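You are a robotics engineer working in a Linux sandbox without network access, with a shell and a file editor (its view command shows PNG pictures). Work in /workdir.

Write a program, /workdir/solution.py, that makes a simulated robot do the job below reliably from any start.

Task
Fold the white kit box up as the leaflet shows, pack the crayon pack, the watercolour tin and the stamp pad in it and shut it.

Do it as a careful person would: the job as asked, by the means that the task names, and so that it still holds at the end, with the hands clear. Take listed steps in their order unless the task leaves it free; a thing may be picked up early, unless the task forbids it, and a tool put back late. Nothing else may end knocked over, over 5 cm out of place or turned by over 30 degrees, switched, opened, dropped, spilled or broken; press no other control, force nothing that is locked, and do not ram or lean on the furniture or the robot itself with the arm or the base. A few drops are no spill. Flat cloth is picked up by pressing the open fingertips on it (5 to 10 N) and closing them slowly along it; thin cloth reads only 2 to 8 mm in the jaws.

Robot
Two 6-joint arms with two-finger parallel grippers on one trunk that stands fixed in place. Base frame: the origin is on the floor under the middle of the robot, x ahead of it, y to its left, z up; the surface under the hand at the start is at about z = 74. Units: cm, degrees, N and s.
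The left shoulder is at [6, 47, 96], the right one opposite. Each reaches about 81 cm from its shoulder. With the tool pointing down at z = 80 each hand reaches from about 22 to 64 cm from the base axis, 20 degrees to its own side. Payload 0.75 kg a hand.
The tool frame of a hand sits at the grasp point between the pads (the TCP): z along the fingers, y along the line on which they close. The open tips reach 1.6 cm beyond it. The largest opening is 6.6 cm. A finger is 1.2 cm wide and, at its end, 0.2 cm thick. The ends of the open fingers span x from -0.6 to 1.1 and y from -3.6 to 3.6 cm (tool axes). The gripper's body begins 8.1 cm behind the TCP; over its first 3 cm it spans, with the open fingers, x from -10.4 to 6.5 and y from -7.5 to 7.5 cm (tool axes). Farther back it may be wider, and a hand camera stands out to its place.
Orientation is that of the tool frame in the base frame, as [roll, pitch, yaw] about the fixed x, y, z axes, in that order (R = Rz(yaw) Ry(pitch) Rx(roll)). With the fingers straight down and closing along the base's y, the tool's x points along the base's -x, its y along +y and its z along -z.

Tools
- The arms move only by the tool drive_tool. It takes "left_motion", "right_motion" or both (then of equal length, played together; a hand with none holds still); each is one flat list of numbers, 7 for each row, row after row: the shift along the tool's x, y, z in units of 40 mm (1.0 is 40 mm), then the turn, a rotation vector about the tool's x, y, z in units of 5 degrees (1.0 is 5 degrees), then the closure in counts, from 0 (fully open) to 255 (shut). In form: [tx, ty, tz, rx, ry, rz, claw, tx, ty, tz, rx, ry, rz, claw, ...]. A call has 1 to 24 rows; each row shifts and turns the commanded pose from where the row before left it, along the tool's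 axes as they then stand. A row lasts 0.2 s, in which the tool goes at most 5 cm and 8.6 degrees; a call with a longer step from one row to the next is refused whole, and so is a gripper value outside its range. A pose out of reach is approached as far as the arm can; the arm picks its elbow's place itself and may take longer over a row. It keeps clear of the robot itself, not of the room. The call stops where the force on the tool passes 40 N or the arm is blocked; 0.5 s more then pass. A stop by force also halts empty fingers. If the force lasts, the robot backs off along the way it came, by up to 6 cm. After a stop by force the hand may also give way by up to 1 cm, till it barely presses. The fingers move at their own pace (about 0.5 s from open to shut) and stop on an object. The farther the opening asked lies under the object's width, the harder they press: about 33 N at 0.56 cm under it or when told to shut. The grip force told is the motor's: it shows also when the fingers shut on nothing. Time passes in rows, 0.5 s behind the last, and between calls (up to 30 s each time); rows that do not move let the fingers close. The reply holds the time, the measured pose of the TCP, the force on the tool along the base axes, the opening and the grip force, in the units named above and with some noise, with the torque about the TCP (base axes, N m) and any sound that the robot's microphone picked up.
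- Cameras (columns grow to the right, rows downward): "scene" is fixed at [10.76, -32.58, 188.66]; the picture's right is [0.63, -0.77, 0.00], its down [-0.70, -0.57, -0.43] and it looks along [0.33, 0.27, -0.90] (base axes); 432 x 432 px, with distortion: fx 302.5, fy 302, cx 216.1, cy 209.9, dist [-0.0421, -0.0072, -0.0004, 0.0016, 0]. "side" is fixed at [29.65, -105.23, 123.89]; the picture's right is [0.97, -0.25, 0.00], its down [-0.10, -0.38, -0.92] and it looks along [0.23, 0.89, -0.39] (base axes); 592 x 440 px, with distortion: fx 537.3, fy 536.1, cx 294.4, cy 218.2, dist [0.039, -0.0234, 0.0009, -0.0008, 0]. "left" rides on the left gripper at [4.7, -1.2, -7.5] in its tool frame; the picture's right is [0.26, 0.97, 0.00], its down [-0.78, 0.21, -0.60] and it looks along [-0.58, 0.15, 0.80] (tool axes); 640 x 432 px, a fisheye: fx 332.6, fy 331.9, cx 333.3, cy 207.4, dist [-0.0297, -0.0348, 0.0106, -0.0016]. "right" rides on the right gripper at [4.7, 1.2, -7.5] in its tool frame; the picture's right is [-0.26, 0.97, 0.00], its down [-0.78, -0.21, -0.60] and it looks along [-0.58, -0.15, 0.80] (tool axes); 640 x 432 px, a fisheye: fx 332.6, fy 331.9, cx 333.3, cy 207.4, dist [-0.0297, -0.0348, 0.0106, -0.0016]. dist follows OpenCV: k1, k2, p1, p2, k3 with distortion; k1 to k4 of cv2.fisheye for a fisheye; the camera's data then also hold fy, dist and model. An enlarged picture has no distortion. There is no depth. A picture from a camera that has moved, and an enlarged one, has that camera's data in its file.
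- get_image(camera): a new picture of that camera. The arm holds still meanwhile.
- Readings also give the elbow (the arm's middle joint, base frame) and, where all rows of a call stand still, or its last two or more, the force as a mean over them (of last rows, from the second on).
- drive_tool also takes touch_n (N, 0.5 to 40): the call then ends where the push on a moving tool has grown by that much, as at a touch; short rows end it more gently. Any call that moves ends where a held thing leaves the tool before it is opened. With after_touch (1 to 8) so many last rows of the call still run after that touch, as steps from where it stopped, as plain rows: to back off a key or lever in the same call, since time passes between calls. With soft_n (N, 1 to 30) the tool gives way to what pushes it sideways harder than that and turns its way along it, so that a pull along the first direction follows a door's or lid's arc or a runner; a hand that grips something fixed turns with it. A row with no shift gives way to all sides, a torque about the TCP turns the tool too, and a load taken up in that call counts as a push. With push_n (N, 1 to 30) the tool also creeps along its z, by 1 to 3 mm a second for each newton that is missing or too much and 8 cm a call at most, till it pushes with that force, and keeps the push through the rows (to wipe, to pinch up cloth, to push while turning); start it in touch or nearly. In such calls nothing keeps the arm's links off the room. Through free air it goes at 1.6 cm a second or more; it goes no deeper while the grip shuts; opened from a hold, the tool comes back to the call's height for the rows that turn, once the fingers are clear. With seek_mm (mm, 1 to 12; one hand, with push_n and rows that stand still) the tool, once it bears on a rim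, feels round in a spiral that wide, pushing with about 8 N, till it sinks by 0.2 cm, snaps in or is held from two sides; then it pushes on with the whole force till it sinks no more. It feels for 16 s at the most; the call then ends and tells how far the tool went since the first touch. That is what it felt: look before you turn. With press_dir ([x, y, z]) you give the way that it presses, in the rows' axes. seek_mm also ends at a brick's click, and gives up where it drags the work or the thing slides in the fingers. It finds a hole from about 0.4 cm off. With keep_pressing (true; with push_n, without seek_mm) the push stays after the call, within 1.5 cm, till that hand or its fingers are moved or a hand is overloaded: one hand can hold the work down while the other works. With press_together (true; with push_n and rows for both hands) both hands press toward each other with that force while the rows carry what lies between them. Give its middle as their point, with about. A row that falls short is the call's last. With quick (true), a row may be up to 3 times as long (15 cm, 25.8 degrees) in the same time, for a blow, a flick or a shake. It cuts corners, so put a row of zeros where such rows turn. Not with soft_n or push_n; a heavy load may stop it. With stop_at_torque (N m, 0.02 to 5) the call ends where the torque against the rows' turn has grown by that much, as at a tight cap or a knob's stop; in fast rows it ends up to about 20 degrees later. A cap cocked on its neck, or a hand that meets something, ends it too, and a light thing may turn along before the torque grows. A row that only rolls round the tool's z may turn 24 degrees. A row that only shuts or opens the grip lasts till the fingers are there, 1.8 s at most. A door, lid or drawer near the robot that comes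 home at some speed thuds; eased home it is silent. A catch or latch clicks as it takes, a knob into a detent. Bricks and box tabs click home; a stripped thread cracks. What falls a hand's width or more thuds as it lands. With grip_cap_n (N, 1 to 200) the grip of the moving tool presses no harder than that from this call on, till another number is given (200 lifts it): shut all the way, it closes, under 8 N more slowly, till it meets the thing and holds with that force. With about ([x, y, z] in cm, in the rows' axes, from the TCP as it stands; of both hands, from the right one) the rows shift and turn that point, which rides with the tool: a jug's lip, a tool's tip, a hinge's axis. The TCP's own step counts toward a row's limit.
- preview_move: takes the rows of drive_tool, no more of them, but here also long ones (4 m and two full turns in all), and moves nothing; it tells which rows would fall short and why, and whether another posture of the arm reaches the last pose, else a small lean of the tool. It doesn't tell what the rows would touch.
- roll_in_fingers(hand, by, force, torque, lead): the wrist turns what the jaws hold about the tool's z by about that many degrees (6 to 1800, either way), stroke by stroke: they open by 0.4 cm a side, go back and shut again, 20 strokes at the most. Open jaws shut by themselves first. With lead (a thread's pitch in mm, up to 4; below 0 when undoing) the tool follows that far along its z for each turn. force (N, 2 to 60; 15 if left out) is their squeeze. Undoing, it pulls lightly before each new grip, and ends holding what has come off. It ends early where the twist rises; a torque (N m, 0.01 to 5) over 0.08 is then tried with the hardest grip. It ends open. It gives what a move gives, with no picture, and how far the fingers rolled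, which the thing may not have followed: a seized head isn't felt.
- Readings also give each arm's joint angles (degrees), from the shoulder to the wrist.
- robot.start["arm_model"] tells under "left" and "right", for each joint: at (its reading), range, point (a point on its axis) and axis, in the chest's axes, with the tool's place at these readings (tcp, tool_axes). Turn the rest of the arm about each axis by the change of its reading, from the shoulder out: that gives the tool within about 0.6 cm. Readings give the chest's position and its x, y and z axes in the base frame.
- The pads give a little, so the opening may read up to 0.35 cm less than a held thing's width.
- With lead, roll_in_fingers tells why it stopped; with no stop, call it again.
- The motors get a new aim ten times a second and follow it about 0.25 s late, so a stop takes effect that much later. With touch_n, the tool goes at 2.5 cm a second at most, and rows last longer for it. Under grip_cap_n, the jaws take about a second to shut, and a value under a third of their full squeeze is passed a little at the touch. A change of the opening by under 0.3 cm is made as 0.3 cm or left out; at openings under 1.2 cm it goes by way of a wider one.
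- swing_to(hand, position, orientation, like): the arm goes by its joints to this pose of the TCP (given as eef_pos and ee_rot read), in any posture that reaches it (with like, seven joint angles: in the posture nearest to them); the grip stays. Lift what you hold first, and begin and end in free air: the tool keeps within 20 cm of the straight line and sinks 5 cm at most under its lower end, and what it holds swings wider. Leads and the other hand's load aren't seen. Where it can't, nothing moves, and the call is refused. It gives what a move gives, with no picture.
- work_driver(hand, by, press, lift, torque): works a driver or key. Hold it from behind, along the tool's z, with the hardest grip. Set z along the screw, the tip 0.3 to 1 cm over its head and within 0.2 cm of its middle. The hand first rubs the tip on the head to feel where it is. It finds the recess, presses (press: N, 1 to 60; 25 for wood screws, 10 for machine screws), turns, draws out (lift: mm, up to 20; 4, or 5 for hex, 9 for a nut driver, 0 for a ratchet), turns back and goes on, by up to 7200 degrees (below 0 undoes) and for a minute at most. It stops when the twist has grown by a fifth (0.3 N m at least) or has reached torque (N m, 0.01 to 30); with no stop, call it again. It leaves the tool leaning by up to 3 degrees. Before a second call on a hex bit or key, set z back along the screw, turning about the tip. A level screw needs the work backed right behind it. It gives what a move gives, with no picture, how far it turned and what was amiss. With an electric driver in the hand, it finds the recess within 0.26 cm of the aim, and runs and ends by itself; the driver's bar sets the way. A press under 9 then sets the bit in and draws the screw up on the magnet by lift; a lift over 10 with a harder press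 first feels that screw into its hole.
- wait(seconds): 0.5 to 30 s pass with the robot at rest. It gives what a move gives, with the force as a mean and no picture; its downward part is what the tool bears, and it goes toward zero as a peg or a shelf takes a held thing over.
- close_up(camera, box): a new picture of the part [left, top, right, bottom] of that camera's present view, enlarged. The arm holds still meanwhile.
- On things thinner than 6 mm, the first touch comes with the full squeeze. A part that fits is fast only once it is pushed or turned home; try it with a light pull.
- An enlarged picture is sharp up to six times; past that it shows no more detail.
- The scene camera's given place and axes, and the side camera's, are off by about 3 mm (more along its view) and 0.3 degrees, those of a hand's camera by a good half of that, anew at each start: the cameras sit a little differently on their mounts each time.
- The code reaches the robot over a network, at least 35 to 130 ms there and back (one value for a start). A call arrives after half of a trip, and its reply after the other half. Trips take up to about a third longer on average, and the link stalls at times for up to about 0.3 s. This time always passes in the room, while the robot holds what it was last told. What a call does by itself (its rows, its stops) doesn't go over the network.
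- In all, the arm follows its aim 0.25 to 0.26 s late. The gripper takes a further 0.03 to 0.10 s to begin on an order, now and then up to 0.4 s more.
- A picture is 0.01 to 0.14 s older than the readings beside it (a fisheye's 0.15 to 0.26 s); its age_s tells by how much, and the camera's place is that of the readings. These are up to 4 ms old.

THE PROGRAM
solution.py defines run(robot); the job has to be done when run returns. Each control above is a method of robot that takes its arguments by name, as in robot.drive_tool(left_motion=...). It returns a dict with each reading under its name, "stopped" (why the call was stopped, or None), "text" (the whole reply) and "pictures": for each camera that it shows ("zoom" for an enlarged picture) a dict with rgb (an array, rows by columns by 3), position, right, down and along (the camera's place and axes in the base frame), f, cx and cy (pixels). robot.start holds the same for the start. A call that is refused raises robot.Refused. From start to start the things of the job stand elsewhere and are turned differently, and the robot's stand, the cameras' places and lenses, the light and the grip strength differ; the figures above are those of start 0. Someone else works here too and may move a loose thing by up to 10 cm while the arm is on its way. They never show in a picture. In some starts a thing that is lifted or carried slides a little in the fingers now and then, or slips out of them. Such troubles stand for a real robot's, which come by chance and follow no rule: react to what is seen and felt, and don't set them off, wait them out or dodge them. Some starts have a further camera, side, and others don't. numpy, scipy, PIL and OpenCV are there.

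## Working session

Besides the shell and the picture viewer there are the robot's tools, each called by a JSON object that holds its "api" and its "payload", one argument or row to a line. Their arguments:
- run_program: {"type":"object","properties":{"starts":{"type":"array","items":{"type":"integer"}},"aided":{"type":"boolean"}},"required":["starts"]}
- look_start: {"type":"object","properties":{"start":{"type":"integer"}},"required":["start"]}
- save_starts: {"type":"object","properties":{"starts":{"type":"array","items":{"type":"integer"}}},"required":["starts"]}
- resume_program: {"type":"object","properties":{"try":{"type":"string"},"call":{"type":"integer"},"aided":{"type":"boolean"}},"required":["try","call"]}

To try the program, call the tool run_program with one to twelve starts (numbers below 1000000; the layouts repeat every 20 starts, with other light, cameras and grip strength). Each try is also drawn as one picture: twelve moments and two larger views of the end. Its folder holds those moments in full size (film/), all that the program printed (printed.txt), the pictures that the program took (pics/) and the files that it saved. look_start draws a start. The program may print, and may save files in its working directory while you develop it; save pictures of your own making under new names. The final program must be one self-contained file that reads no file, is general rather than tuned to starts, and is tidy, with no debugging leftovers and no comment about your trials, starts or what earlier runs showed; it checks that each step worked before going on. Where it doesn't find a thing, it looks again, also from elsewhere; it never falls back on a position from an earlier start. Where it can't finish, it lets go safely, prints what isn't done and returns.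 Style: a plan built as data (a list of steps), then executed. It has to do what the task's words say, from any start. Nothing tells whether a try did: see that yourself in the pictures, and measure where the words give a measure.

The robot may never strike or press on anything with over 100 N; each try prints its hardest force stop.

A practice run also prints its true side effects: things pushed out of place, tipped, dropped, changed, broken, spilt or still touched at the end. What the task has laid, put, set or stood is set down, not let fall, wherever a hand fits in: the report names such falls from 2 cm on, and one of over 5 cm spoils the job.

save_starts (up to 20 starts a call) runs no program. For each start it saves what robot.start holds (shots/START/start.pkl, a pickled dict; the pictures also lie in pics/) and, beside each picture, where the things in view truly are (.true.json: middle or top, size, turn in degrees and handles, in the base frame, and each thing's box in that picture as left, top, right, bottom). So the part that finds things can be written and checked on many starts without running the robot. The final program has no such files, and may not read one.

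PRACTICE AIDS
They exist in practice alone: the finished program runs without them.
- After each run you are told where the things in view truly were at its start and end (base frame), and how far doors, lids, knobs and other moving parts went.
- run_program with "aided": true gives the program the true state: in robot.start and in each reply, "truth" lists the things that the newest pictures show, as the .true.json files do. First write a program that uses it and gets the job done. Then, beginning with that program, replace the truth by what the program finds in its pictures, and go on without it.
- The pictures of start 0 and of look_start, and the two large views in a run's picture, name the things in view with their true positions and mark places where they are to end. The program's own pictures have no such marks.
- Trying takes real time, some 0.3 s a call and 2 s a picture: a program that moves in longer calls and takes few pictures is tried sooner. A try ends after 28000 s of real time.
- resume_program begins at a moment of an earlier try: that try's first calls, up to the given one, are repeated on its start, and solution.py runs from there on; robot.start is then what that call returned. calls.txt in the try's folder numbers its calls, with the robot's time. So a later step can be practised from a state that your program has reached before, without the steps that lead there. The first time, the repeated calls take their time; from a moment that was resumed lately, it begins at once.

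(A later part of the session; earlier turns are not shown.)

```bash
cd /workdir; head -75 runs/003_start0/printed.txt | cut -c1-260 | grep -v "^left_" ; cat > dev/mont.py <<'E'
import sys,glob,numpy as np,cv2,os
from PIL import Image
def mont(files,out,cols=3,w=560):
    ims=[]
    for f in files:
        im=Image.open(f).convert('RGB'); im=np.array(im.resize((w,int(im.height*w/im.width)),Image.LANCZOS))
        cv2.putText(im,os.path.basename(f)[:-4],(4,14),0,0.5,(255,255,0),1); ims.append(im)
    rows=[]
    for i in range(0,len(ims),cols):
        r=ims[i:i+cols]; h=max(x.shape[0] for x in r)
        r=[np.pad(x,((0,h-x.shape[0]),(0,0),(0,0))) for x in r]+[np.zeros((h,w,3),'u1')]*(cols-len(r))
        rows.append(np.hstack(r))
    Image.fromarray(np.vstack(rows)).save(out)
if __name__=='__main__':
    mont(sys.argv[3:],'/workdir/tmp/a.png',int(sys.argv[1]),int(sys.argv[2]))
E
python3 dev/mont.py 3 592 $(ls runs/003_start0/pics/*.png | grep -v 000_)
```

```text
0.0 [28.92, -0.27, 94.57] [-179.2, -0.4, 180.0] [-0.2, 0.1, -0.2] 6.6 None ['scene', 'right', 'left', 'side']
cmd [45, -40, 84]
3.0 [44.59, -39.32, 83.97] [179.0, -0.6, -179.8] [-6.8, -1.3, 0.4] 6.6 None []
3.8 [44.64, -39.44, 83.96] [178.9, -0.5, -179.8] [-6.8, 0.4, 1.2] 6.6 None []
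4.6 [44.67, -39.44, 83.97] [178.9, -0.5, -179.8] [-6.2, -1.2, 1.4] 6.6 None []
5.3 [44.69, -39.44, 83.97] [178.9, -0.5, -179.8] [-5.6, -0.6, 1.4] 6.6 None []
{'stopped': None, 'text': 'every row is in reach', 'every row is in reach': '', 'pictures': {}}
cmd [45, -40, 84]
8.6 [44.85, -39.64, 83.98] [179.6, 1.2, -90.2] [-1.6, 0.4, 2.1] 6.6 None []
cmd [45, -40, 84]
9.9 [44.92, -39.65, 83.96] [179.9, 1.2, -90.1] [0.8, 0.1, 0.9] 0.0 None []
cmd [45, -40, 84]
13.0 [44.83, -39.66, 83.97] [178.9, -0.4, -179.4] [-4.9, -0.8, 1.8] 0.0 None []
cmd [45, -40, 83.7]
13.9 [45.11, -39.62, 83.96] [178.7, 0.4, -179.7] [0.8, 1.2, 3.1] 0.0 None []
cmd [45, -40, 83.4]
14.7 [45.16, -39.61, 83.77] [178.7, 0.5, -179.7] [1.0, 0.2, 2.7] 0.0 None []
cmd [45, -40, 83.1]
15.4 [45.18, -39.59, 83.57] [178.7, 0.5, -179.7] [1.8, -0.1, 3.0] 0.0 None []
cmd [45, -40, 82.8]
16.2 [45.18, -39.57, 83.29] [178.7, 0.6, -179.8] [2.1, -0.4, 4.2] 0.0 None []
cmd [45, -40, 82.5]
17.0 [45.21, -39.55, 82.92] [178.7, 0.6, -179.8] [0.6, -0.2, 4.2] 0.0 None []
cmd [45, -40, 82.2]
17.8 [45.18, -39.53, 82.63] [178.7, 0.6, -179.7] [1.9, -0.4, 2.3] 0.0 None []
cmd [45.3, -40, 82.2]
18.6 [45.09, -39.55, 82.34] [178.8, 0.1, -179.7] [-4.4, -0.5, 1.8] 0.0 None []
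cmd [45.6, -40, 82.2]
19.3 [45.32, -39.52, 82.27] [178.8, 0.2, -179.7] [-7.9, -0.5, 1.2] 0.0 None []
cmd [45.9, -40, 82.2]
20.1 [45.64, -39.49, 82.23] [178.8, 0.2, -179.8] [-7.5, -1.3, 1.3] 0.0 None []
cmd [46.2, -40, 82.2]
20.9 [45.97, -39.51, 82.24] [178.8, 0.2, -179.8] [-8.9, -2.0, 1.3] 0.0 None []
cmd [46.5, -40, 82.2]
21.7 [46.27, -39.52, 82.2] [178.8, 0.1, -179.9] [-7.9, -0.9, 0.9] 0.0 None []
cmd [46.8, -40, 82.2]
22.4 [46.58, -39.52, 82.3] [178.8, 0.1, -179.9] [-8.2, -0.8, 0.8] 0.0 None []
cmd [46.8, -39.7, 82.2]
23.2 [46.67, -39.38, 82.27] [178.8, 0.1, -179.8] [-7.2, -1.2, 1.1] 0.0 None []
cmd [46.8, -39.4, 82.2]
24.0 [46.71, -39.03, 82.23] [178.8, 0.1, -179.8] [-8.3, -1.2, 0.7] 0.0 None []
cmd [46.8, -39.1, 82.2]
24.8 [46.68, -38.8, 82.24] [178.8, 0.1, -179.8] [-6.1, -1.9, 1.8] 0.0 None []
cmd [46.8, -38.8, 82.2]
25.6 [46.6, -38.54, 82.23] [178.8, 0.1, -179.9] [-7.7, -1.2, 1.5] 0.0 None []
cmd [46.8, -38.5, 82.2]
26.3 [46.65, -38.17, 82.32] [178.8, 0.1, -179.8] [-7.3, -1.8, 1.0] 0.0 None []
cmd [46.8, -38.2, 82.2]
27.1 [46.64, -37.81, 82.26] [178.8, 0.1, -179.8] [-7.5, -2.0, 1.3] 0.0 None []
30.9 [47.01, -37.67, 75.64] [178.9, 0.3, -179.8] [-1.2, -0.4, 2.5] 0.0 stopped in row 16 (right hand): the force on the tool changed by as much as was asked; the commanded pose now lies on the row's line, as far along as the tool got []
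t: 30.9
right_eef_pos: [47.01, -37.67, 75.64]
right_ee_rot: [178.9, 0.3, -179.8]
right_force: [-1.2, -0.4, 2.5]
right_moment: [0.0, -0.15, 0.05]
right_width: 0.0
right_finger_force: 25.5
right_joint angles: [12.3, 33.6, 0.0, 103.9, 1.6, 42.0, 10.9]
right_elbow: [27.12, -42.39, 117.71]
right joints allow a turn about the tool's z of: [160.0, -180.0]
chest position: [-0.01, 0.03, 96.0]
chest axes: [[1.0, 0.0, 0.0001], [0.0, 1.0, -0.0001], [-0.0001, 0.0001, 1.0]]
stopped in row 16 (right hand): the force on the tool changed by as much as was asked; the commanded pose now lies on the row's line, as far along as the tool got
31.8 [47.0, -37.67, 75.64] [178.9, 0.3, -179.8] [-2.1, -0.7, 1.2] 0.0 None []
32.6 [47.0, -37.66, 75.64] [178.9, 0.3, -179.8] [-1.0, -0.4, 0.2] 0.0 None []
33.4 [47.0, -37.66, 75.65] [178.9, 0.3, -179.8] [-1.0, -0.9, 0.5] 0.0 None []
34.1 [47.01, -37.66, 75.65] [178.9, 0.3, -179.8] [-2.6, -0.7, 0.9] 0.0 None []
```

View /workdir/tmp/a.png

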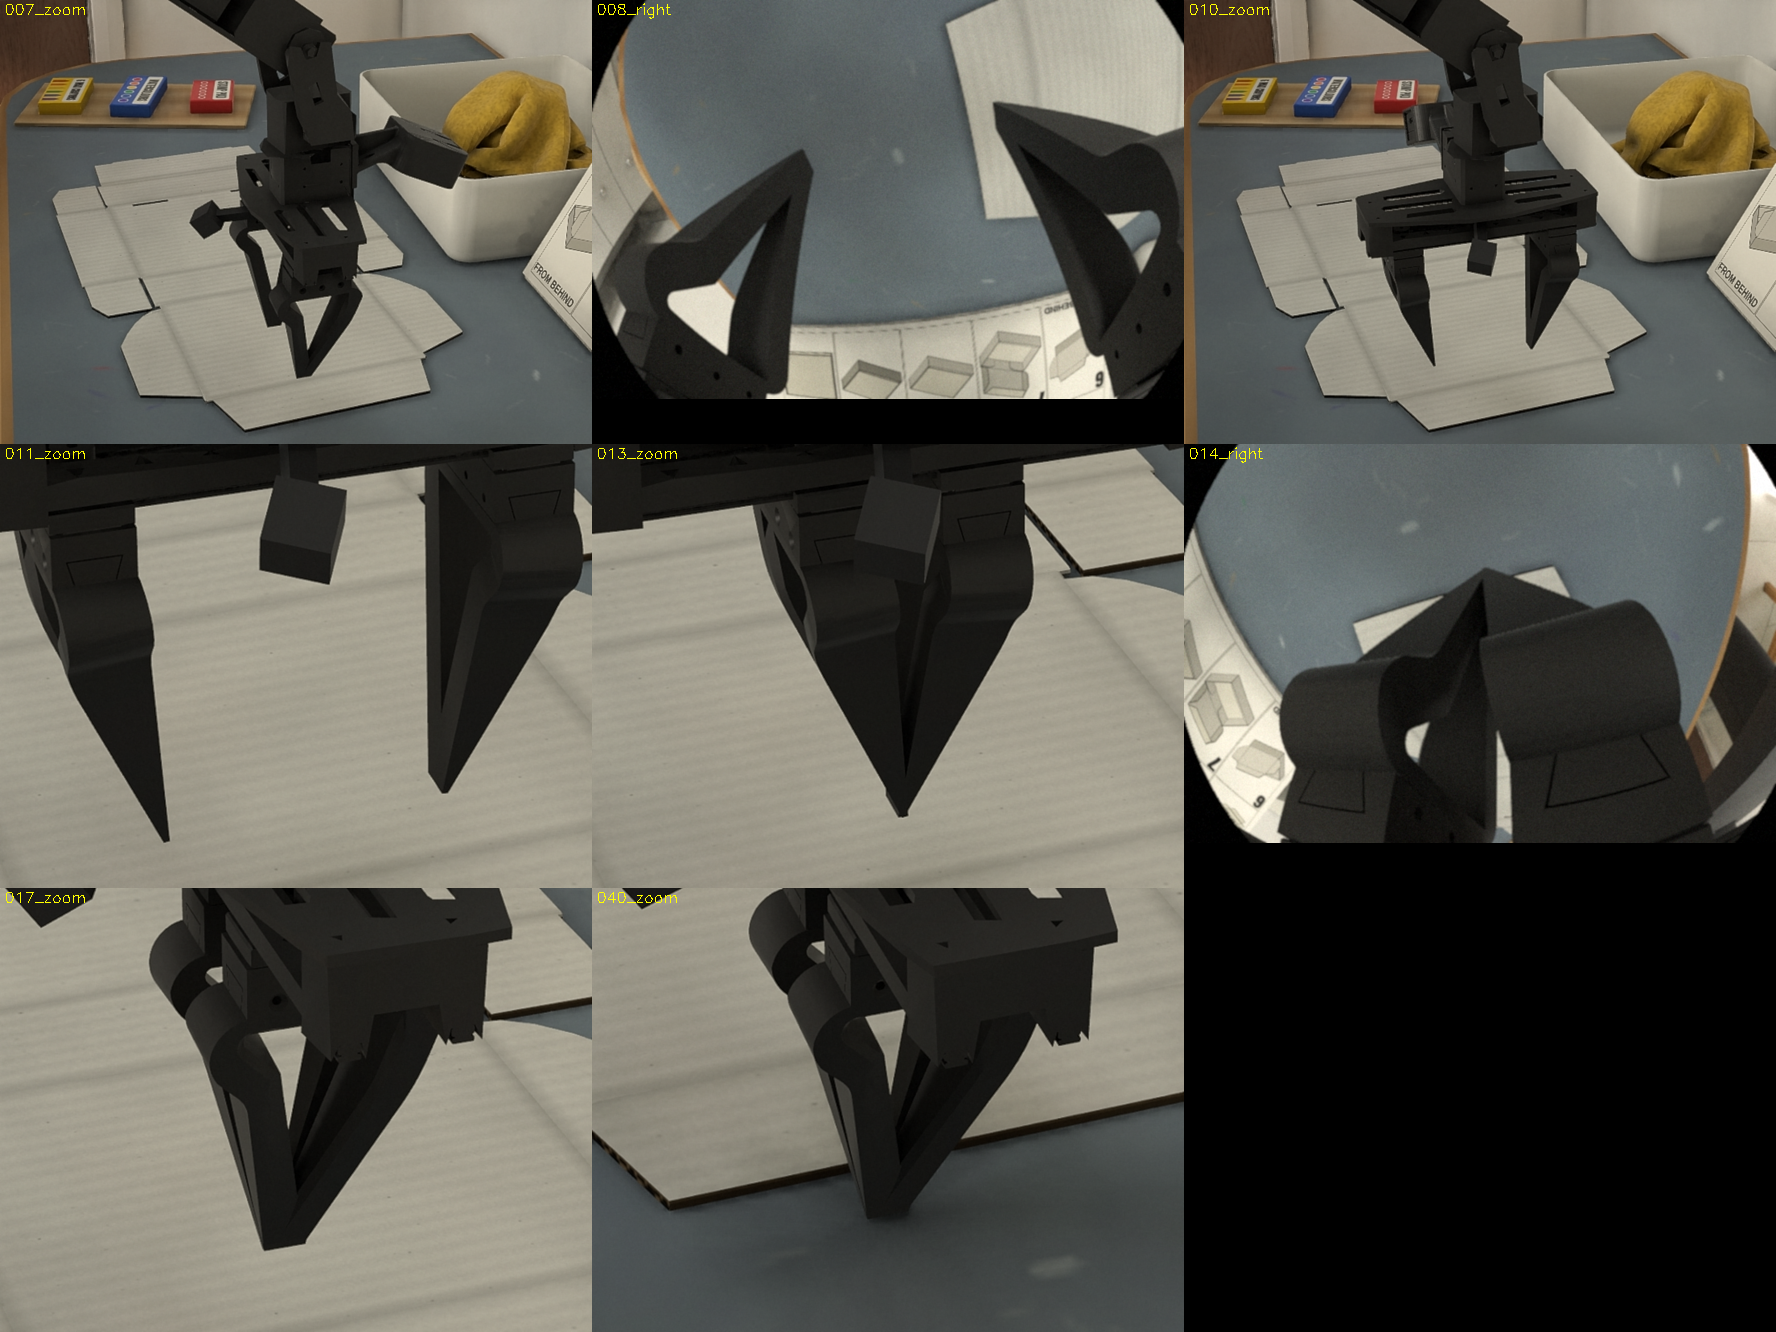

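```bash
cd /workdir; cat > dev/geo.py <<'E'
import numpy as np, cv2, json
from scipy.spatial.transform import Rotation as Rot
from scipy.spatial import ConvexHull
def rot(axis,deg):
    a=np.asarray(axis,float); return Rot.from_rotvec(a/np.linalg.norm(a)*np.radians(deg)).as_matrix()
X,Y,Z=np.eye(3)
def rpy(r): return Rot.from_euler('xyz',r,degrees=True).as_matrix()
SH={'left':np.array([6,47,96.]),'right':np.array([6,-47,96.])}
L1,OFF,L2,L3=30.594,11.31,30.0,20.0
def fk(h,q):
    s=1 if h=='right' else -1
    q1,q2,q4,q5,q6,q7=q
    R=rot(Z,s*q1); e=SH[h]+R@rot(Y,q2+OFF)@Z*L1
    R=R@rot(Y,q2+q4); w=e+R@Z*L2
    R=R@rot(Z,s*q5)@rot(Y,q6)@rot(Z,s*q7)
    return w+R@Z*L3,R,e,w
def ik(h,p,R,near=None):
    s=1 if h=='right' else -1
    w=p-R[:,2]*L3-SH[h]; hd=np.degrees(np.arctan2(w[1],w[0])); r=np.hypot(w[0],w[1]); d=np.linalg.norm(w)
    c=(d*d-L1*L1-L2*L2)/(2*L1*L2)
    if c>1: return None
    b=np.arccos(c); a=np.arctan2(r,w[2])-np.arctan2(L2*np.sin(b),L1+L2*np.cos(b))
    q2=np.degrees(a)-OFF; q4=np.degrees(b)+OFF
    M=(rot(Z,hd)@rot(Y,q2+q4)).T@R
    q6=np.degrees(np.arccos(np.clip(M[2,2],-1,1))); q5=np.degrees(np.arctan2(M[1,2],M[0,2])); q7=np.degrees(np.arctan2(M[2,1],-M[2,0]))
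    wrap=lambda a:(a+180)%360-180
    sols=[np.array([s*hd,q2,q4,s*q5,q6,s*q7]),np.array([s*hd,q2,q4,wrap(s*q5+180),-q6,wrap(s*q7+180)])]
    if near is None: return sols[0]
    return min(sols,key=lambda q:np.abs(q-near).sum())
def box_pts(x,y,z): return np.array([[a,b,c] for a in x for b in y for c in z],float)
FING=np.array([[-0.2,0,1.6],[0.85,0,1.6],[-0.2,0.2,1.6],[0.85,0.2,1.6],
  [-2.6,0,-3.2],[-2.6,1.9,-3.2],[1.9,0,-3.2],[1.9,1.9,-3.2],
  [3.1,0.4,-5.0],[3.1,2.7,-5.0],[-3.7,0,-6.5],[-3.7,2.7,-6.5],[3.1,0.4,-6.5],[3.1,2.7,-6.5],
  [-3.7,0,-8.2],[-3.7,2.7,-8.2],[1.5,0,-8.2],[1.5,2.7,-8.2]])
def hand_parts(w,h='right'):
    a=FING+[0,w/2,0]; b=a*[1,-1,1]
    s=1 if h=='right' else -1
    return [a,b,box_pts([-3.2,1.6],[-7.5,7.5],[-7.2,-10.6]),box_pts([-2.4,2.4],[-2.2,2.2],[-10.6,-22]),
       box_pts([-11.2,-6.3],[-2.2,2.2],[-9.8,-14]),box_pts([3.9,6.4],[s*1.2-1.1,s*1.2+1.1],[-7.2,-9.6])]
def project(c,P):
    d=np.array(P,float)-np.array(c['position'])
    x=d@np.array(c['right']);y=d@np.array(c['down']);z=d@np.array(c['along'])
    k=c.get('dist'); f=c['f']; fy=c.get('fy',f)
    if k is None: a,b=x/z,y/z
    elif c['model']=='fisheye':
        r=np.hypot(x,y)+1e-9; t=np.arctan2(r,z); td=t*(1+k[0]*t**2+k[1]*t**4+k[2]*t**6+k[3]*t**8); a,b=x/r*td,y/r*td
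    else:
        x,y=x/z,y/z; r2=x*x+y*y; g=1+k[0]*r2+k[1]*r2**2+k[4]*r2**3
        a=x*g+2*k[2]*x*y+k[3]*(r2+2*x*x); b=y*g+k[2]*(r2+2*y*y)+2*k[3]*x*y
    return np.stack([a*f+c['cx'],b*fy+c['cy']],-1)
def load(p):
    from PIL import Image
    p=p[:-4] if p.endswith('.png') else p
    c=json.load(open(p+'.json')); c['rgb']=np.array(Image.open(p+'.png').convert('RGB'))
    for k in ['position','right','down','along']: c[k]=np.array(c[k])
    return c
E
python3 - <<'E'
import sys; sys.path.insert(0,'/workdir/dev')
from geo import *
from PIL import Image
for h,q in [('right',[12.3,33.6,103.9,1.6,42.0,10.9]),('left',[24.0, -13.3, 104.8, -0.2, 89.2, 23.7])]:
    p,R,e,w=fk(h,q); print(p,Rot.from_matrix(R).as_euler('xyz',degrees=True),e,ik(h,p,R))
out=[]
for n,p,r,w in [(7,[44.69,-39.44,83.97],[178.9,-0.5,-179.8],6.6),(10,[44.85,-39.64,83.98],[179.6,1.2,-90.2],6.6),(11,[44.85,-39.64,83.98],[179.6,1.2,-90.2],6.6),(13,[44.92,-39.65,83.96],[179.9,1.2,-90.1],0),(17,[44.83,-39.66,83.97],[178.9,-0.4,-179.4],0),(40,[47.01,-37.67,75.64],[178.9,0.3,-179.8],0)]:
    c=load(f'/workdir/runs/003_start0/pics/{n:03d}_zoom'); im=(255*(c['rgb']/255.)**0.6).astype('u1')
    for part in hand_parts(w):
        q=project(c,part@rpy(r).T+p); cv2.polylines(im,[cv2.convexHull(q.astype('i4'))],True,(255,0,0),1)
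    out.append(im)
Image.fromarray(np.vstack([np.hstack(out[:3]),np.hstack(out[3:])])).save('/workdir/tmp/a.png')
E
```

```text
[ 47.00057301 -37.67798616  75.553146  ] [ 178.84617818    0.27558602 -179.78717005] [ 27.10341918 -42.3987105  117.66717955] [ 12.3  33.6 103.9   1.6  42.   10.9]
[ 32.2316209   35.39734234 105.7918548 ] [179.53554489  -0.56059943 179.69825815] [  5.02946869  47.43210838 126.57554885] [ 24.  -13.3 104.8  -0.2  89.2  23.7]
```

View /workdir/tmp/a.png

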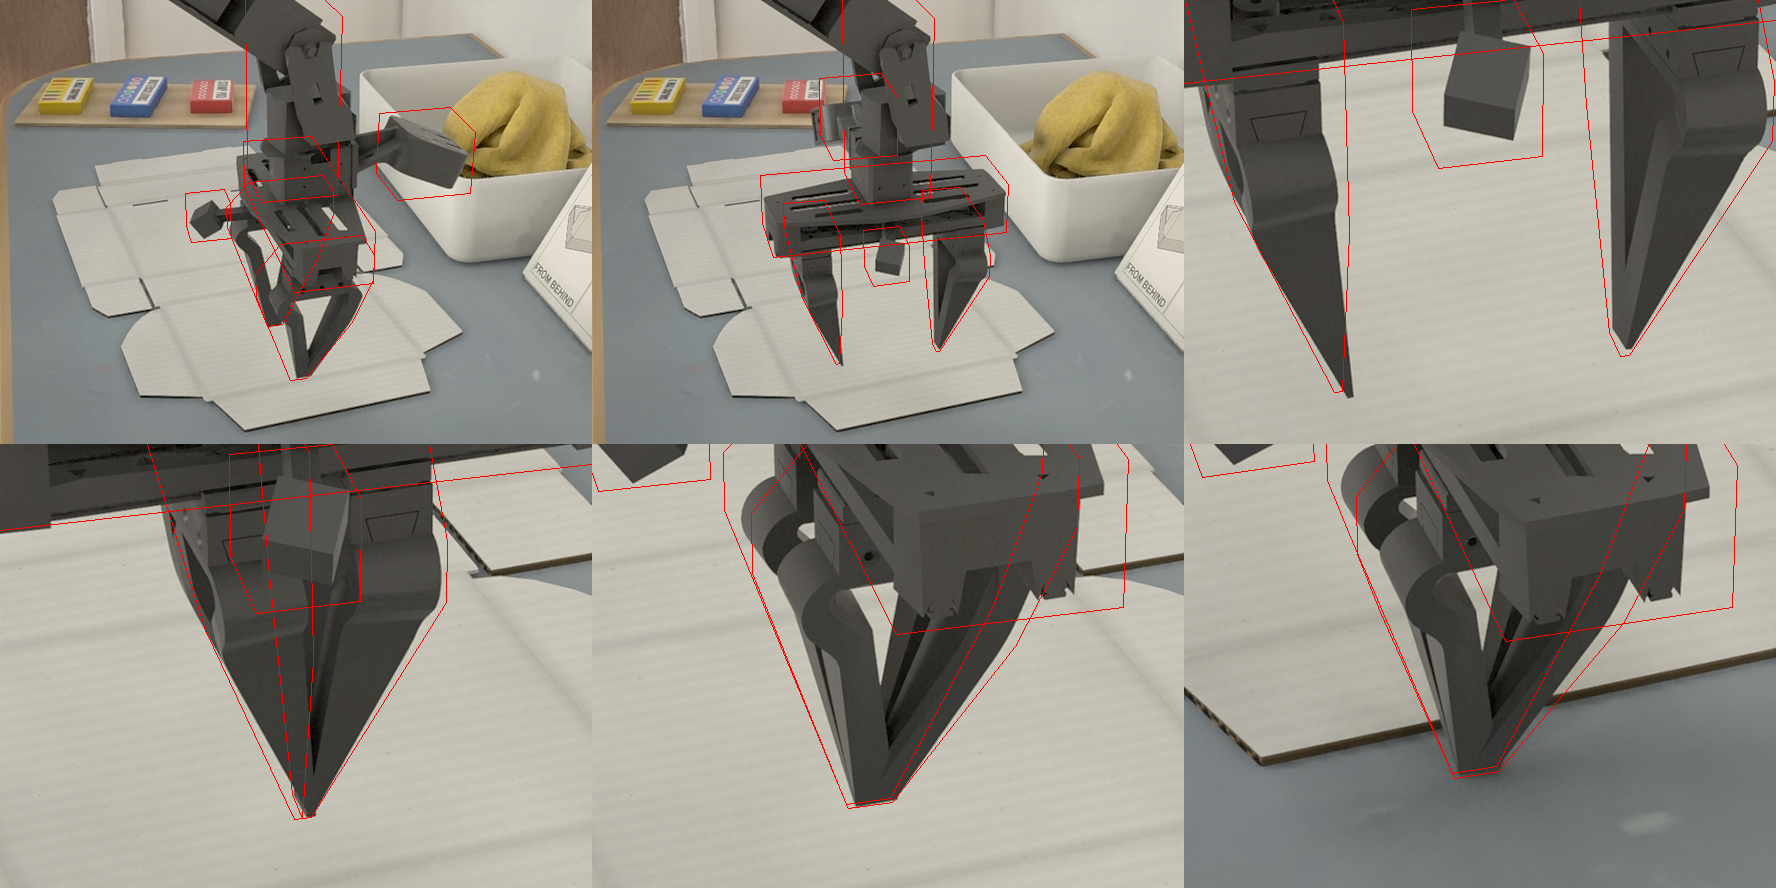

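```bash
cd /workdir; cat > dev/ctl.py <<'E'
import numpy as np, pickle, re, os
from geo import *
TIP=np.array([0.3,0,1.6])
def unit(a): a=np.asarray(a,float); return a/np.linalg.norm(a)
def frame(z,y):
    z=unit(z); y=np.asarray(y,float); y=unit(y-z*(y@z)); return np.column_stack([np.cross(y,z),y,z])
def aim(heading,elev,roll=0):
    """tool pointing toward heading, elev below horizontal; roll 0: closing axis horizontal, big camera on top"""
    return rot(Z,heading)@rot(Y,90+elev)@rot(Z,roll)
class Ctl:
    def __init__(s,robot,state=None):
        s.robot=robot; s.r=robot.start; s.log=[]; s.n=0
        s.cams={k:v for k,v in robot.start.get('pictures',{}).items() if k in('scene','side')}
        s.cmd={h:s.meas(h) for h in('left','right')}; s.g={'left':0,'right':0}; s.truth={}
        if state:
            d=pickle.load(open(state[0]+'/log.pkl','rb')); e=[x for x in d['log'] if x['n']<=state[1]][-1]
            s.cmd=e['cmd']; s.g=e['g']; s.cams=d['cams']; s.n=state[1]; s.truth=e['truth']; s.log=[x for x in d['log'] if x['n']<=state[1]]
        s.see(robot.start)
    def see(s,r):
        for t in r.get('truth',[]) or []: s.truth[t['name'].replace('white kit box ','')]=t
    def save(s): pickle.dump({'log':s.log,'cams':s.cams},open('log.pkl','wb'))
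    def rec(s,r):
        s.n+=1; s.see(r)
        s.log.append({'n':s.n,'cmd':dict(s.cmd),'g':dict(s.g),'truth':dict(s.truth),'r':{k:v for k,v in r.items() if k not in('pictures','truth')}})
    def meas(s,h): return np.array(s.r[h+'_eef_pos']),rpy(s.r[h+'_ee_rot'])
    def q(s,h): return np.array(s.r[h+'_joint angles'])[[0,1,3,4,5,6]]
    def tip(s,h,off=TIP): p,R=s.meas(h); return p+R@off
    def rows(s,h,way,v,w):
        p,R=s.cmd[h]; g=s.g[h]; out=[]
        for k in way:
            p1,R1=np.array(k[0],float),k[1]; g1=k[2] if len(k)>2 and k[2] is not None else g
            rv=Rot.from_matrix(R.T@R1).as_rotvec()
            n=max(1,int(np.ceil(max(np.linalg.norm(p1-p)/v,np.degrees(np.linalg.norm(rv))/w)-1e-6)))
            for i in range(1,n+1): out.append((p+(p1-p)*i/n,R@Rot.from_rotvec(rv*i/n).as_matrix(),g1))
            p,R,g=p1,R1,g1
        return out
    def go(s,left=None,right=None,v=3.0,w=7.0,**kw):
        P={h:s.rows(h,x,v,w) for h,x in(('left',left),('right',right)) if x}
        n=max(len(x) for x in P.values())
        for h in P: P[h]+=[P[h][-1]]*(n-len(P[h]))
        for i in range(0,n,24):
            a={}; prev={}
            for h in P:
                p,R=s.cmd[h]; prev[h]=[(p,R,s.g[h])]+P[h][i:i+24]; rows=[]
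                for p1,R1,g in P[h][i:i+24]:
                    rows+=list(R.T@(p1-p)/4)+list(Rot.from_matrix(R.T@R1).as_rotvec(degrees=True)/5)+[g]; p,R=p1,R1
                a[h+'_motion']=[float(x) for x in rows]
            r=s.robot.drive_tool(**a,**kw); s.r=r
            for h in P: s.cmd[h]=prev[h][-1][:2]; s.g[h]=prev[h][-1][2]
            if r['stopped']:
                print('  STOP',r['stopped'][:230])
                m=re.search(r'row (\d+)',r['stopped'])
                for h in P:
                    k=min(int(m.group(1)),len(prev[h])-1) if m else len(prev[h])-1
                    a0,a1=prev[h][k-1],prev[h][k]; d=a1[0]-a0[0]; pm=s.meas(h)[0]
                    s.cmd[h]=(a0[0]+d*((pm-a0[0])@d)/(d@d) if d@d>1e-8 else a1[0],a1[1])
            extra=[l for l in r['text'].split('\n') if not re.match(r'(t:|left_|right_|chest|left joints|right joints|stopped)',l)]
            if extra: print('  TXT',' | '.join(extra)[:300])
            s.rec(r)
            if r['stopped']: return False
        return True
    def show(s,h,tag=''):
        p,R=s.meas(h); pc,Rc=s.cmd[h]
        print(f"[{s.n}] {tag} {h[0]} tip {np.round(s.tip(h),2)} err {np.round(p+R@TIP-pc-Rc@TIP,2)} F {s.r[h+'_force']} w {s.r[h+'_width']} q {np.round(s.q(h)).astype(int)}")
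    def zoom(s,cam,P,half):
        c=s.cams[cam]; q=project(c,P); z=(np.array(P)-c['position'])@c['along']; h=half*c['f']/z
        H,W=c['rgb'].shape[:2]; hw=h*W/H
        r=s.robot.close_up(camera=cam,box=[int(max(0,q[0]-hw)),int(max(0,q[1]-h)),int(min(W,q[0]+hw)),int(min(H,q[1]+h))]); s.rec(r); return r['pictures']['zoom']
    def image(s,cam):
        r=s.robot.get_image(camera=cam); s.rec(r); return r['pictures'][cam]
    def wait(s,t): s.r=s.robot.wait(seconds=t); s.rec(s.r)
    def angles(s,tag=''):
        r=s.truth; b=r['white kit box']
        print(f'[{s.n}]',tag,b['centre'],b['yaw'],b['tilt'],{k.replace('right ','N').replace('left ','F'):round(t['now']) for k,t in r.items() if 'now' in t and abs(t['now'])>0.6})
def at(P,R,g=None,off=TIP): return (np.array(P,float)-R@off,R,g)
E
cat > solution.py <<'E'
import sys; sys.path.insert(0,'/workdir/dev')
from ctl import *
def run(robot):
    c=Ctl(robot)
    try: main(c)
    finally: c.save()
def main(c):
    b=c.truth['white kit box']; th=b['yaw']+180; B=rot(Z,th); o=np.array(b['centre'][:2]+[74.0])
    W=lambda u,v,z:o+B@np.array([u,v,z])
    c.go(right=[at([33,-25,90],aim(20,80))])
    RL=aim(-45,60)
    c.go(left=[at(W(-3,5,10),RL,255)]); c.show('left')
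    c.go(left=[at(W(-3,5,2),RL,255)]); c.show('left')
    c.go(left=[at(W(-3,5,-0.5),RL,255)],v=0.6); c.show('left')
    # right: tool along +v, tilted 50, open 0, near finger at edge
    RR=aim(th+70,50)
    off=np.array([0.3,3.3,1.6])   # +y finger = near side
    c.go(right=[at(W(-16,-2,8),RR,0,off)]); c.show('right')
    c.go(right=[at(W(-16,-2,1.5),RR,0,off)]); c.show('right')
    for z in (0.8,0.4,0.1,-0.1):
        c.go(right=[at(W(-16,-2,z),RR,0,off)]); c.show('right'); print((c.tip('right',off)-o)@B)
    c.zoom('side',W(-12,-2,3),8)
    for u,z in ((-15,-0.1),(-14,-0.1),(-13,-0.1),(-12.8,0.6),(-12.6,1.3),(-12.2,2.2),(-11,3.2),(-9.5,3.8)):
        c.go(right=[at(W(u,-2,z),RR,0,off)],v=0.4); c.show('right'); print((c.tip('right',off)-o)@B)
        c.zoom('side',W(-12,-2,3),8); c.angles()
E
```

```text
(no output)
```

{"api": "run_program", "payload": {
  "starts": [0],
  "aided": true
}}

```text
start 0: the program ran to its end; ended at 26 s after 27 calls; force stops 0; side effects: kit box is still touched; picture: runs/004_start0/film.png
truly, at the start (base frame, cm): white kit box middle [45.8, -2.5, 74.1], turned -174.0 degrees; crayon pack middle [33.3, 37.1, 75.4], turned -103.0 degrees; white kit box inside top [45.8, -2.6, 74.3], turned -174.0 degrees; watercolour tin middle [42.1, 34.5, 75.4], turned -108.0 degrees; stamp pad middle [50.9, 32.0, 75.5], turned -102.0 degrees; white kit box right side middle [33.8, -3.7, 74.1], turned to 0.0 degrees (shut 90.0, open 0.0); white kit box right front ear middle [32.7, 7.1, 74.1], turned to -0.0 degrees (shut 90.0, open 0.0); white kit box right back ear middle [34.8, -14.4, 74.1], turned to 0.0 degrees (shut 90.0, open 0.0); white kit box front wall middle [44.7, 8.3, 74.1], turned to -0.0 degrees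 (shut 90.0, open 0.0); white kit box wall top middle [44.4, 11.3, 74.1], turned to -0.0 degrees (shut 90.0, open 0.0); white kit box inner wall middle [44.1, 14.2, 74.1], turned to -0.0 degrees (shut 90.0, open 0.0); white kit box back wall middle [46.8, -13.2, 74.1], turned to -0.0 degrees (shut 90.0, open 0.0); goods board middle [42.1, 34.5, 74.3], turned -106.0 degrees; white kit box right lid wing middle [36.9, -24.9, 74.1], turned to 0.0 degrees (shut 90.0, open 0.0); white kit box left side middle [57.8, -1.3, 74.1], turned to 0.0 degrees (shut 90.0, open 0.0); white kit box left front ear middle [56.7, 9.4, 74.1], turned to -0.0 degrees (shut 90.0, open 0.0)
truly, at the end (base frame, cm): white kit box middle [46.3, -2.8, 74.1], turned -174.0 degrees; crayon pack middle [33.3, 37.1, 75.4], turned -103.0 degrees; white kit box inside top [46.4, -3.0, 74.3], turned -174.0 degrees; watercolour tin middle [42.1, 34.5, 75.4], turned -108.0 degrees; stamp pad middle [50.9, 32.0, 75.5], turned -102.0 degrees; white kit box right side middle [34.4, -4.2, 74.1], turned to -0.0 degrees (shut 90.0, open 0.0); white kit box front wall middle [45.1, 7.9, 74.2], turned to 0.0 degrees (shut 90.0, open 0.0); white kit box right back ear middle [35.6, -14.9, 74.2], turned to 0.0 degrees (shut 90.0, open 0.0); white kit box wall top middle [44.8, 10.9, 74.2], turned to -0.0 degrees (shut 90.0, open 0.0); white kit box right front ear middle [33.2, 6.5, 74.2], turned to 0.0 degrees (shut 90.0, open 0.0); white kit box back wall middle [47.6, -13.6, 74.1], turned to 0.0 degrees (shut 90.0, open 0.0); white kit box inner wall middle [44.5, 13.8, 74.2], turned to -0.0 degrees (shut 90.0, open 0.0); white kit box left side middle [58.3, -1.5, 74.2], turned to 0.0 degrees (shut 90.0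, open 0.0); white kit box left front ear middle [57.1, 9.2, 74.2], turned to 0.0 degrees (shut 90.0, open 0.0); white kit box right lid wing middle [37.8, -25.4, 74.2], turned to 0.0 degrees (shut 90.0, open 0.0); white kit box lid middle [48.7, -23.8, 74.1], turned to -0.0 degrees (shut 90.0, open 0.0)
truly, parts that move: white kit box right side turns from 90 (shut) to 0 (open) degrees: 0 at the start, 0 to 0 on the way, -0 at the end; white kit box right front ear turns from 90 (shut) to 0 (open) degrees: -0 at the start, -0 to -0 on the way, 0 at the end; white kit box right back ear turns from 90 (shut) to 0 (open) degrees: 0 at the start, 0 to 0 on the way, 0 at the end; white kit box front wall turns from 90 (shut) to 0 (open) degrees: -0 at the start, -0 to -0 on the way, 0 at the end; white kit box wall top turns from 90 (shut) to 0 (open) degrees: -0 at the start, -0 to -0 on the way, -0 at the end; white kit box inner wall turns from 90 (shut) to 0 (open) degrees: -0 at the start, -0 to -0 on the way, -0 at the end; white kit box back wall turns from 90 (shut) to 0 (open) degrees: -0 at the start, -0 to -0 on the way, 0 at the end; white kit box right lid wing turns from 90 (shut) to 0 (open) degrees: 0 at the start, 0 to 0 on the way, 0 at the end
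4]  l tip [42.61  2.07 74.72] err [ 0.32 -0.09  1.22] F [-7.5, 10.2, 14.4] w 0.0 q [ 52  44  88 -12  18  17]
[5]  r tip [33.36 -7.11 82.67] err [ 0.06 -0.15  0.67] F [-4.5, -3.9, 2.4] w 6.6 q [ 48  21 118  78  18 -99]
[6]  r tip [33.29 -6.87 76.16] err [-0.01  0.09  0.66] F [-4.2, -4.4, 4.5] w 6.6 q [  48   31  118  110   18 -133]
[7]  r tip [33.33 -6.75 75.45] err [0.03 0.21 0.65] F [-3.1, -3.7, 5.1] w 6.6 q [  48   32  118  112   19 -136]
[-15.94834059  -1.80202056   1.43683109]
[8]  r tip [33.33 -6.78 75.02] err [0.03 0.18 0.62] F [-4.2, -3.1, 4.8] w 6.6 q [  48   33  118  114   19 -137]
[-15.94902228  -1.82927388   1.00539391]
[9]  r tip [33.32 -6.78 74.76] err [0.02 0.18 0.66] F [-3.5, -4.1, 4.8] w 6.6 q [  48   34  118  115   19 -138]
[-15.9589675   -1.8282286    0.74539391]
[10]  r tip [33.35 -6.75 74.65] err [0.06 0.21 0.75] F [-4.2, -6.6, 8.2] w 6.6 q [  48   34  118  116   20 -139]
[-15.92368881  -1.79920154   0.63391908]
[12]  r tip [33.97 -6.49 74.65] err [-0.33  0.37  0.75] F [-5.7, -4.2, 5.8] w 6.6 q [  48   34  116  112   20 -136]
[-15.29285707  -1.62045821   0.63971846]
[13]  [46.1, -2.9, 74.1] -174.0 0 {}
[14]  r tip [35.1  -6.45 74.66] err [-0.19  0.3   0.76] F [-5.0, -4.5, 3.9] w 6.6 q [  46   35  114  108   20 -132]
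[-14.16304446  -1.69385239   0.65262987]
[15]  [46.1, -2.9, 74.1] -174.0 0 {}
[16]  r tip [35.52 -6.08 74.68] err [-0.76  0.56  0.78] F [-11.1, -7.1, 9.9] w 6.6 q [  46   36  113  104   20 -129]
[-13.71752964  -1.41945861   0.68278173]
[17]  [46.2, -2.8, 74.1] -174.0 0 {}
[18]  r tip [35.53 -6.08 74.67] err [-0.95  0.55  0.07] F [-5.3, -0.5, 3.1] w 6.6 q [  46   36  112  101   20 -127]
[-13.71383338  -1.43620587   0.67588243]
[19]  [46.3, -2.8, 74.1] -174.0 0 {}
[20]  r tip [35.56 -6.24 74.71] err [-1.12  0.36 -0.59] F [-4.4, 1.3, -0.3] w 6.6 q [  46   36  112   97   20 -123]
[-13.70601581  -1.59894053   0.74736341]
[21]  [46.3, -2.8, 74.1] -174.0 0 {}
[22]  r tip [35.68 -6.51 74.8 ] err [-1.4   0.05 -1.4 ] F [-5.3, -0.1, -2.9] w 6.6 q [  45   36  112   92   20 -118]
[-13.60537112  -1.86013574   0.87647607]
[23]  [46.3, -2.8, 74.2] -174.0 0 {}
[24]  r tip [37.53 -6.69 75.96] err [-0.74 -0.25 -1.24] F [0.2, 0.3, -5.5] w 6.6 q [  44   35  109   84   20 -110]
[-11.76848348  -2.18275797   2.01374669]
[25]  [46.3, -2.8, 74.1] -174.0 0 {}
[26]  r tip [39.15 -6.4  77.04] err [-0.61 -0.12 -0.76] F [-2.5, -1.4, -1.2] w 6.6 q [  42   35  106   78   22 -104]
[-10.12044514  -2.05653568   3.0789315 ]
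[27]  [46.3, -2.8, 74.1] -174.0 0 {}
```

```bash
cd /workdir; python3 dev/mont.py 3 500 $(ls runs/004_start0/pics/*.png | grep -v 000_)
```

```text
(no output)
```

View /workdir/tmp/a.png

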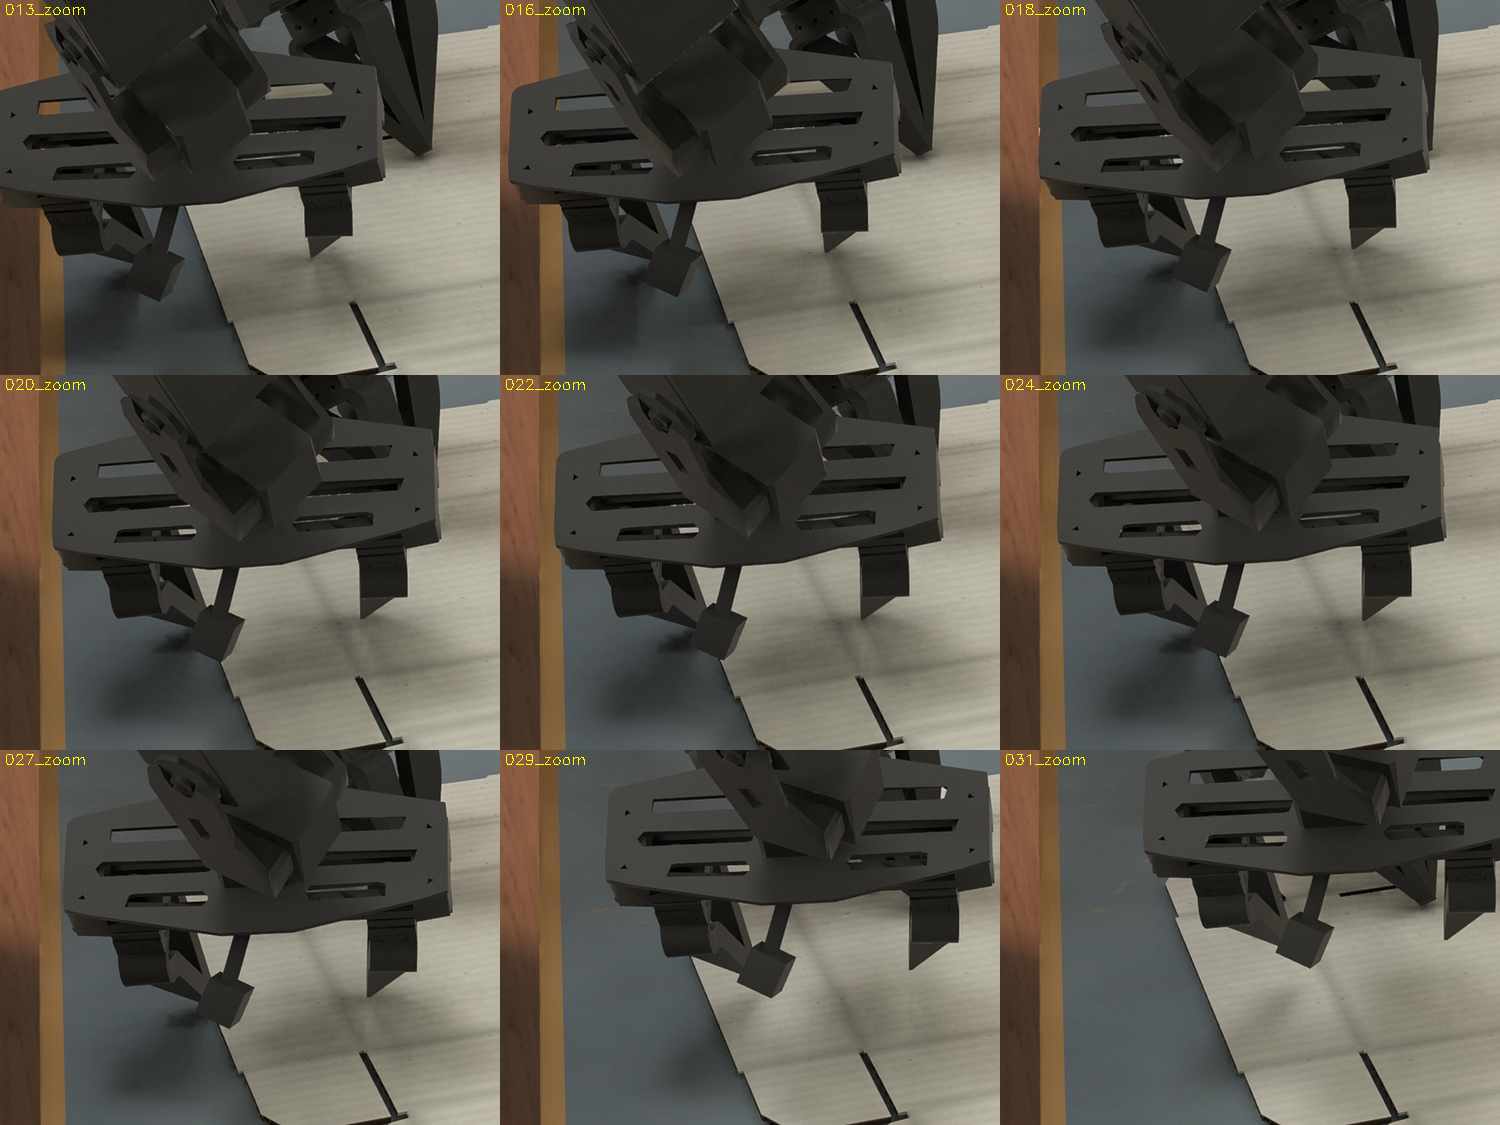

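```bash
cd /workdir; cat runs/004_start0/calls.txt | tr '\n' ';'; ls runs/004_start0/pics | tr '\n' ' '; python3 - <<'E'
import sys; sys.path.insert(0,'/workdir/dev')
from geo import *
from PIL import Image
import glob
def top(c,z,S=4):
    ys=np.arange(70,-70,-1/S); xs=np.arange(100,-5,-1/S); Yy,Xx=np.meshgrid(ys,xs)
    q=project(c,np.stack([Xx,Yy,np.full_like(Xx,z)],-1)).astype('f4')
    o=cv2.remap(c['rgb'],q[...,0],q[...,1],cv2.INTER_CUBIC)
    for y in range(-60,70,20): X_=int((70-y)*S); cv2.line(o,(X_,0),(X_,6),(255,0,0),1); cv2.putText(o,str(y),(X_-8,18),0,0.4,(255,0,0),1)
    for x in range(0,100,10): Y_=int((100-x)*S); cv2.line(o,(0,Y_),(560,Y_),(255,0,0),1) if x in(20,30,60,70) else 0; cv2.putText(o,str(x),(2,Y_),0,0.4,(255,255,0),1)
    return o
ims=[top(load(f'/workdir/shots/{s}/pics/000_scene'),74) for s in (2,4,7,9,12,19)]+[top(load(f'/workdir/shots/{s}/pics/000_scene'),83.3) for s in (4,7,12)]
Image.fromarray(np.vstack([np.hstack(ims[i:i+3]) for i in (0,3,6)])).save('/workdir/tmp/a.png')
for s in range(20):
    for f in glob.glob(f'/workdir/shots/{s}/pics/*.true.json'):
        for t in json.load(open(f))['things']:
            if 'leaf' in t['name']: print(s,t)
E
```

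```text
1 2.4 s drive_tool;2 5.8 s drive_tool;3 7.0 s drive_tool;4 8.5 s drive_tool;5 10.9 s drive_tool;6 12.1 s drive_tool;7 13.0 s drive_tool;8 13.8 s drive_tool;9 14.6 s drive_tool;10 15.4 s drive_tool;11 15.5 s close_up;12 16.7 s drive_tool;13 16.8 s close_up;14 17.9 s drive_tool;15 18.0 s close_up;16 19.2 s drive_tool;17 19.3 s close_up;18 20.3 s drive_tool;19 20.3 s close_up;20 21.4 s drive_tool;21 21.5 s close_up;22 22.7 s drive_tool;23 22.8 s close_up;24 24.1 s drive_tool;25 24.2 s close_up;26 25.8 s drive_tool;27 25.9 s close_up;000_left.json 000_left.png 000_right.json 000_right.png 000_scene.json 000_scene.png 000_side.json 000_side.png 013_zoom.json 013_zoom.png 016_zoom.json 016_zoom.png 018_zoom.json 018_zoom.png 020_zoom.json 020_zoom.png 022_zoom.json 022_zoom.png 024_zoom.json 024_zoom.png 027_zoom.json 027_zoom.png 029_zoom.json 029_zoom.png 031_zoom.json 031_zoom.png 
```

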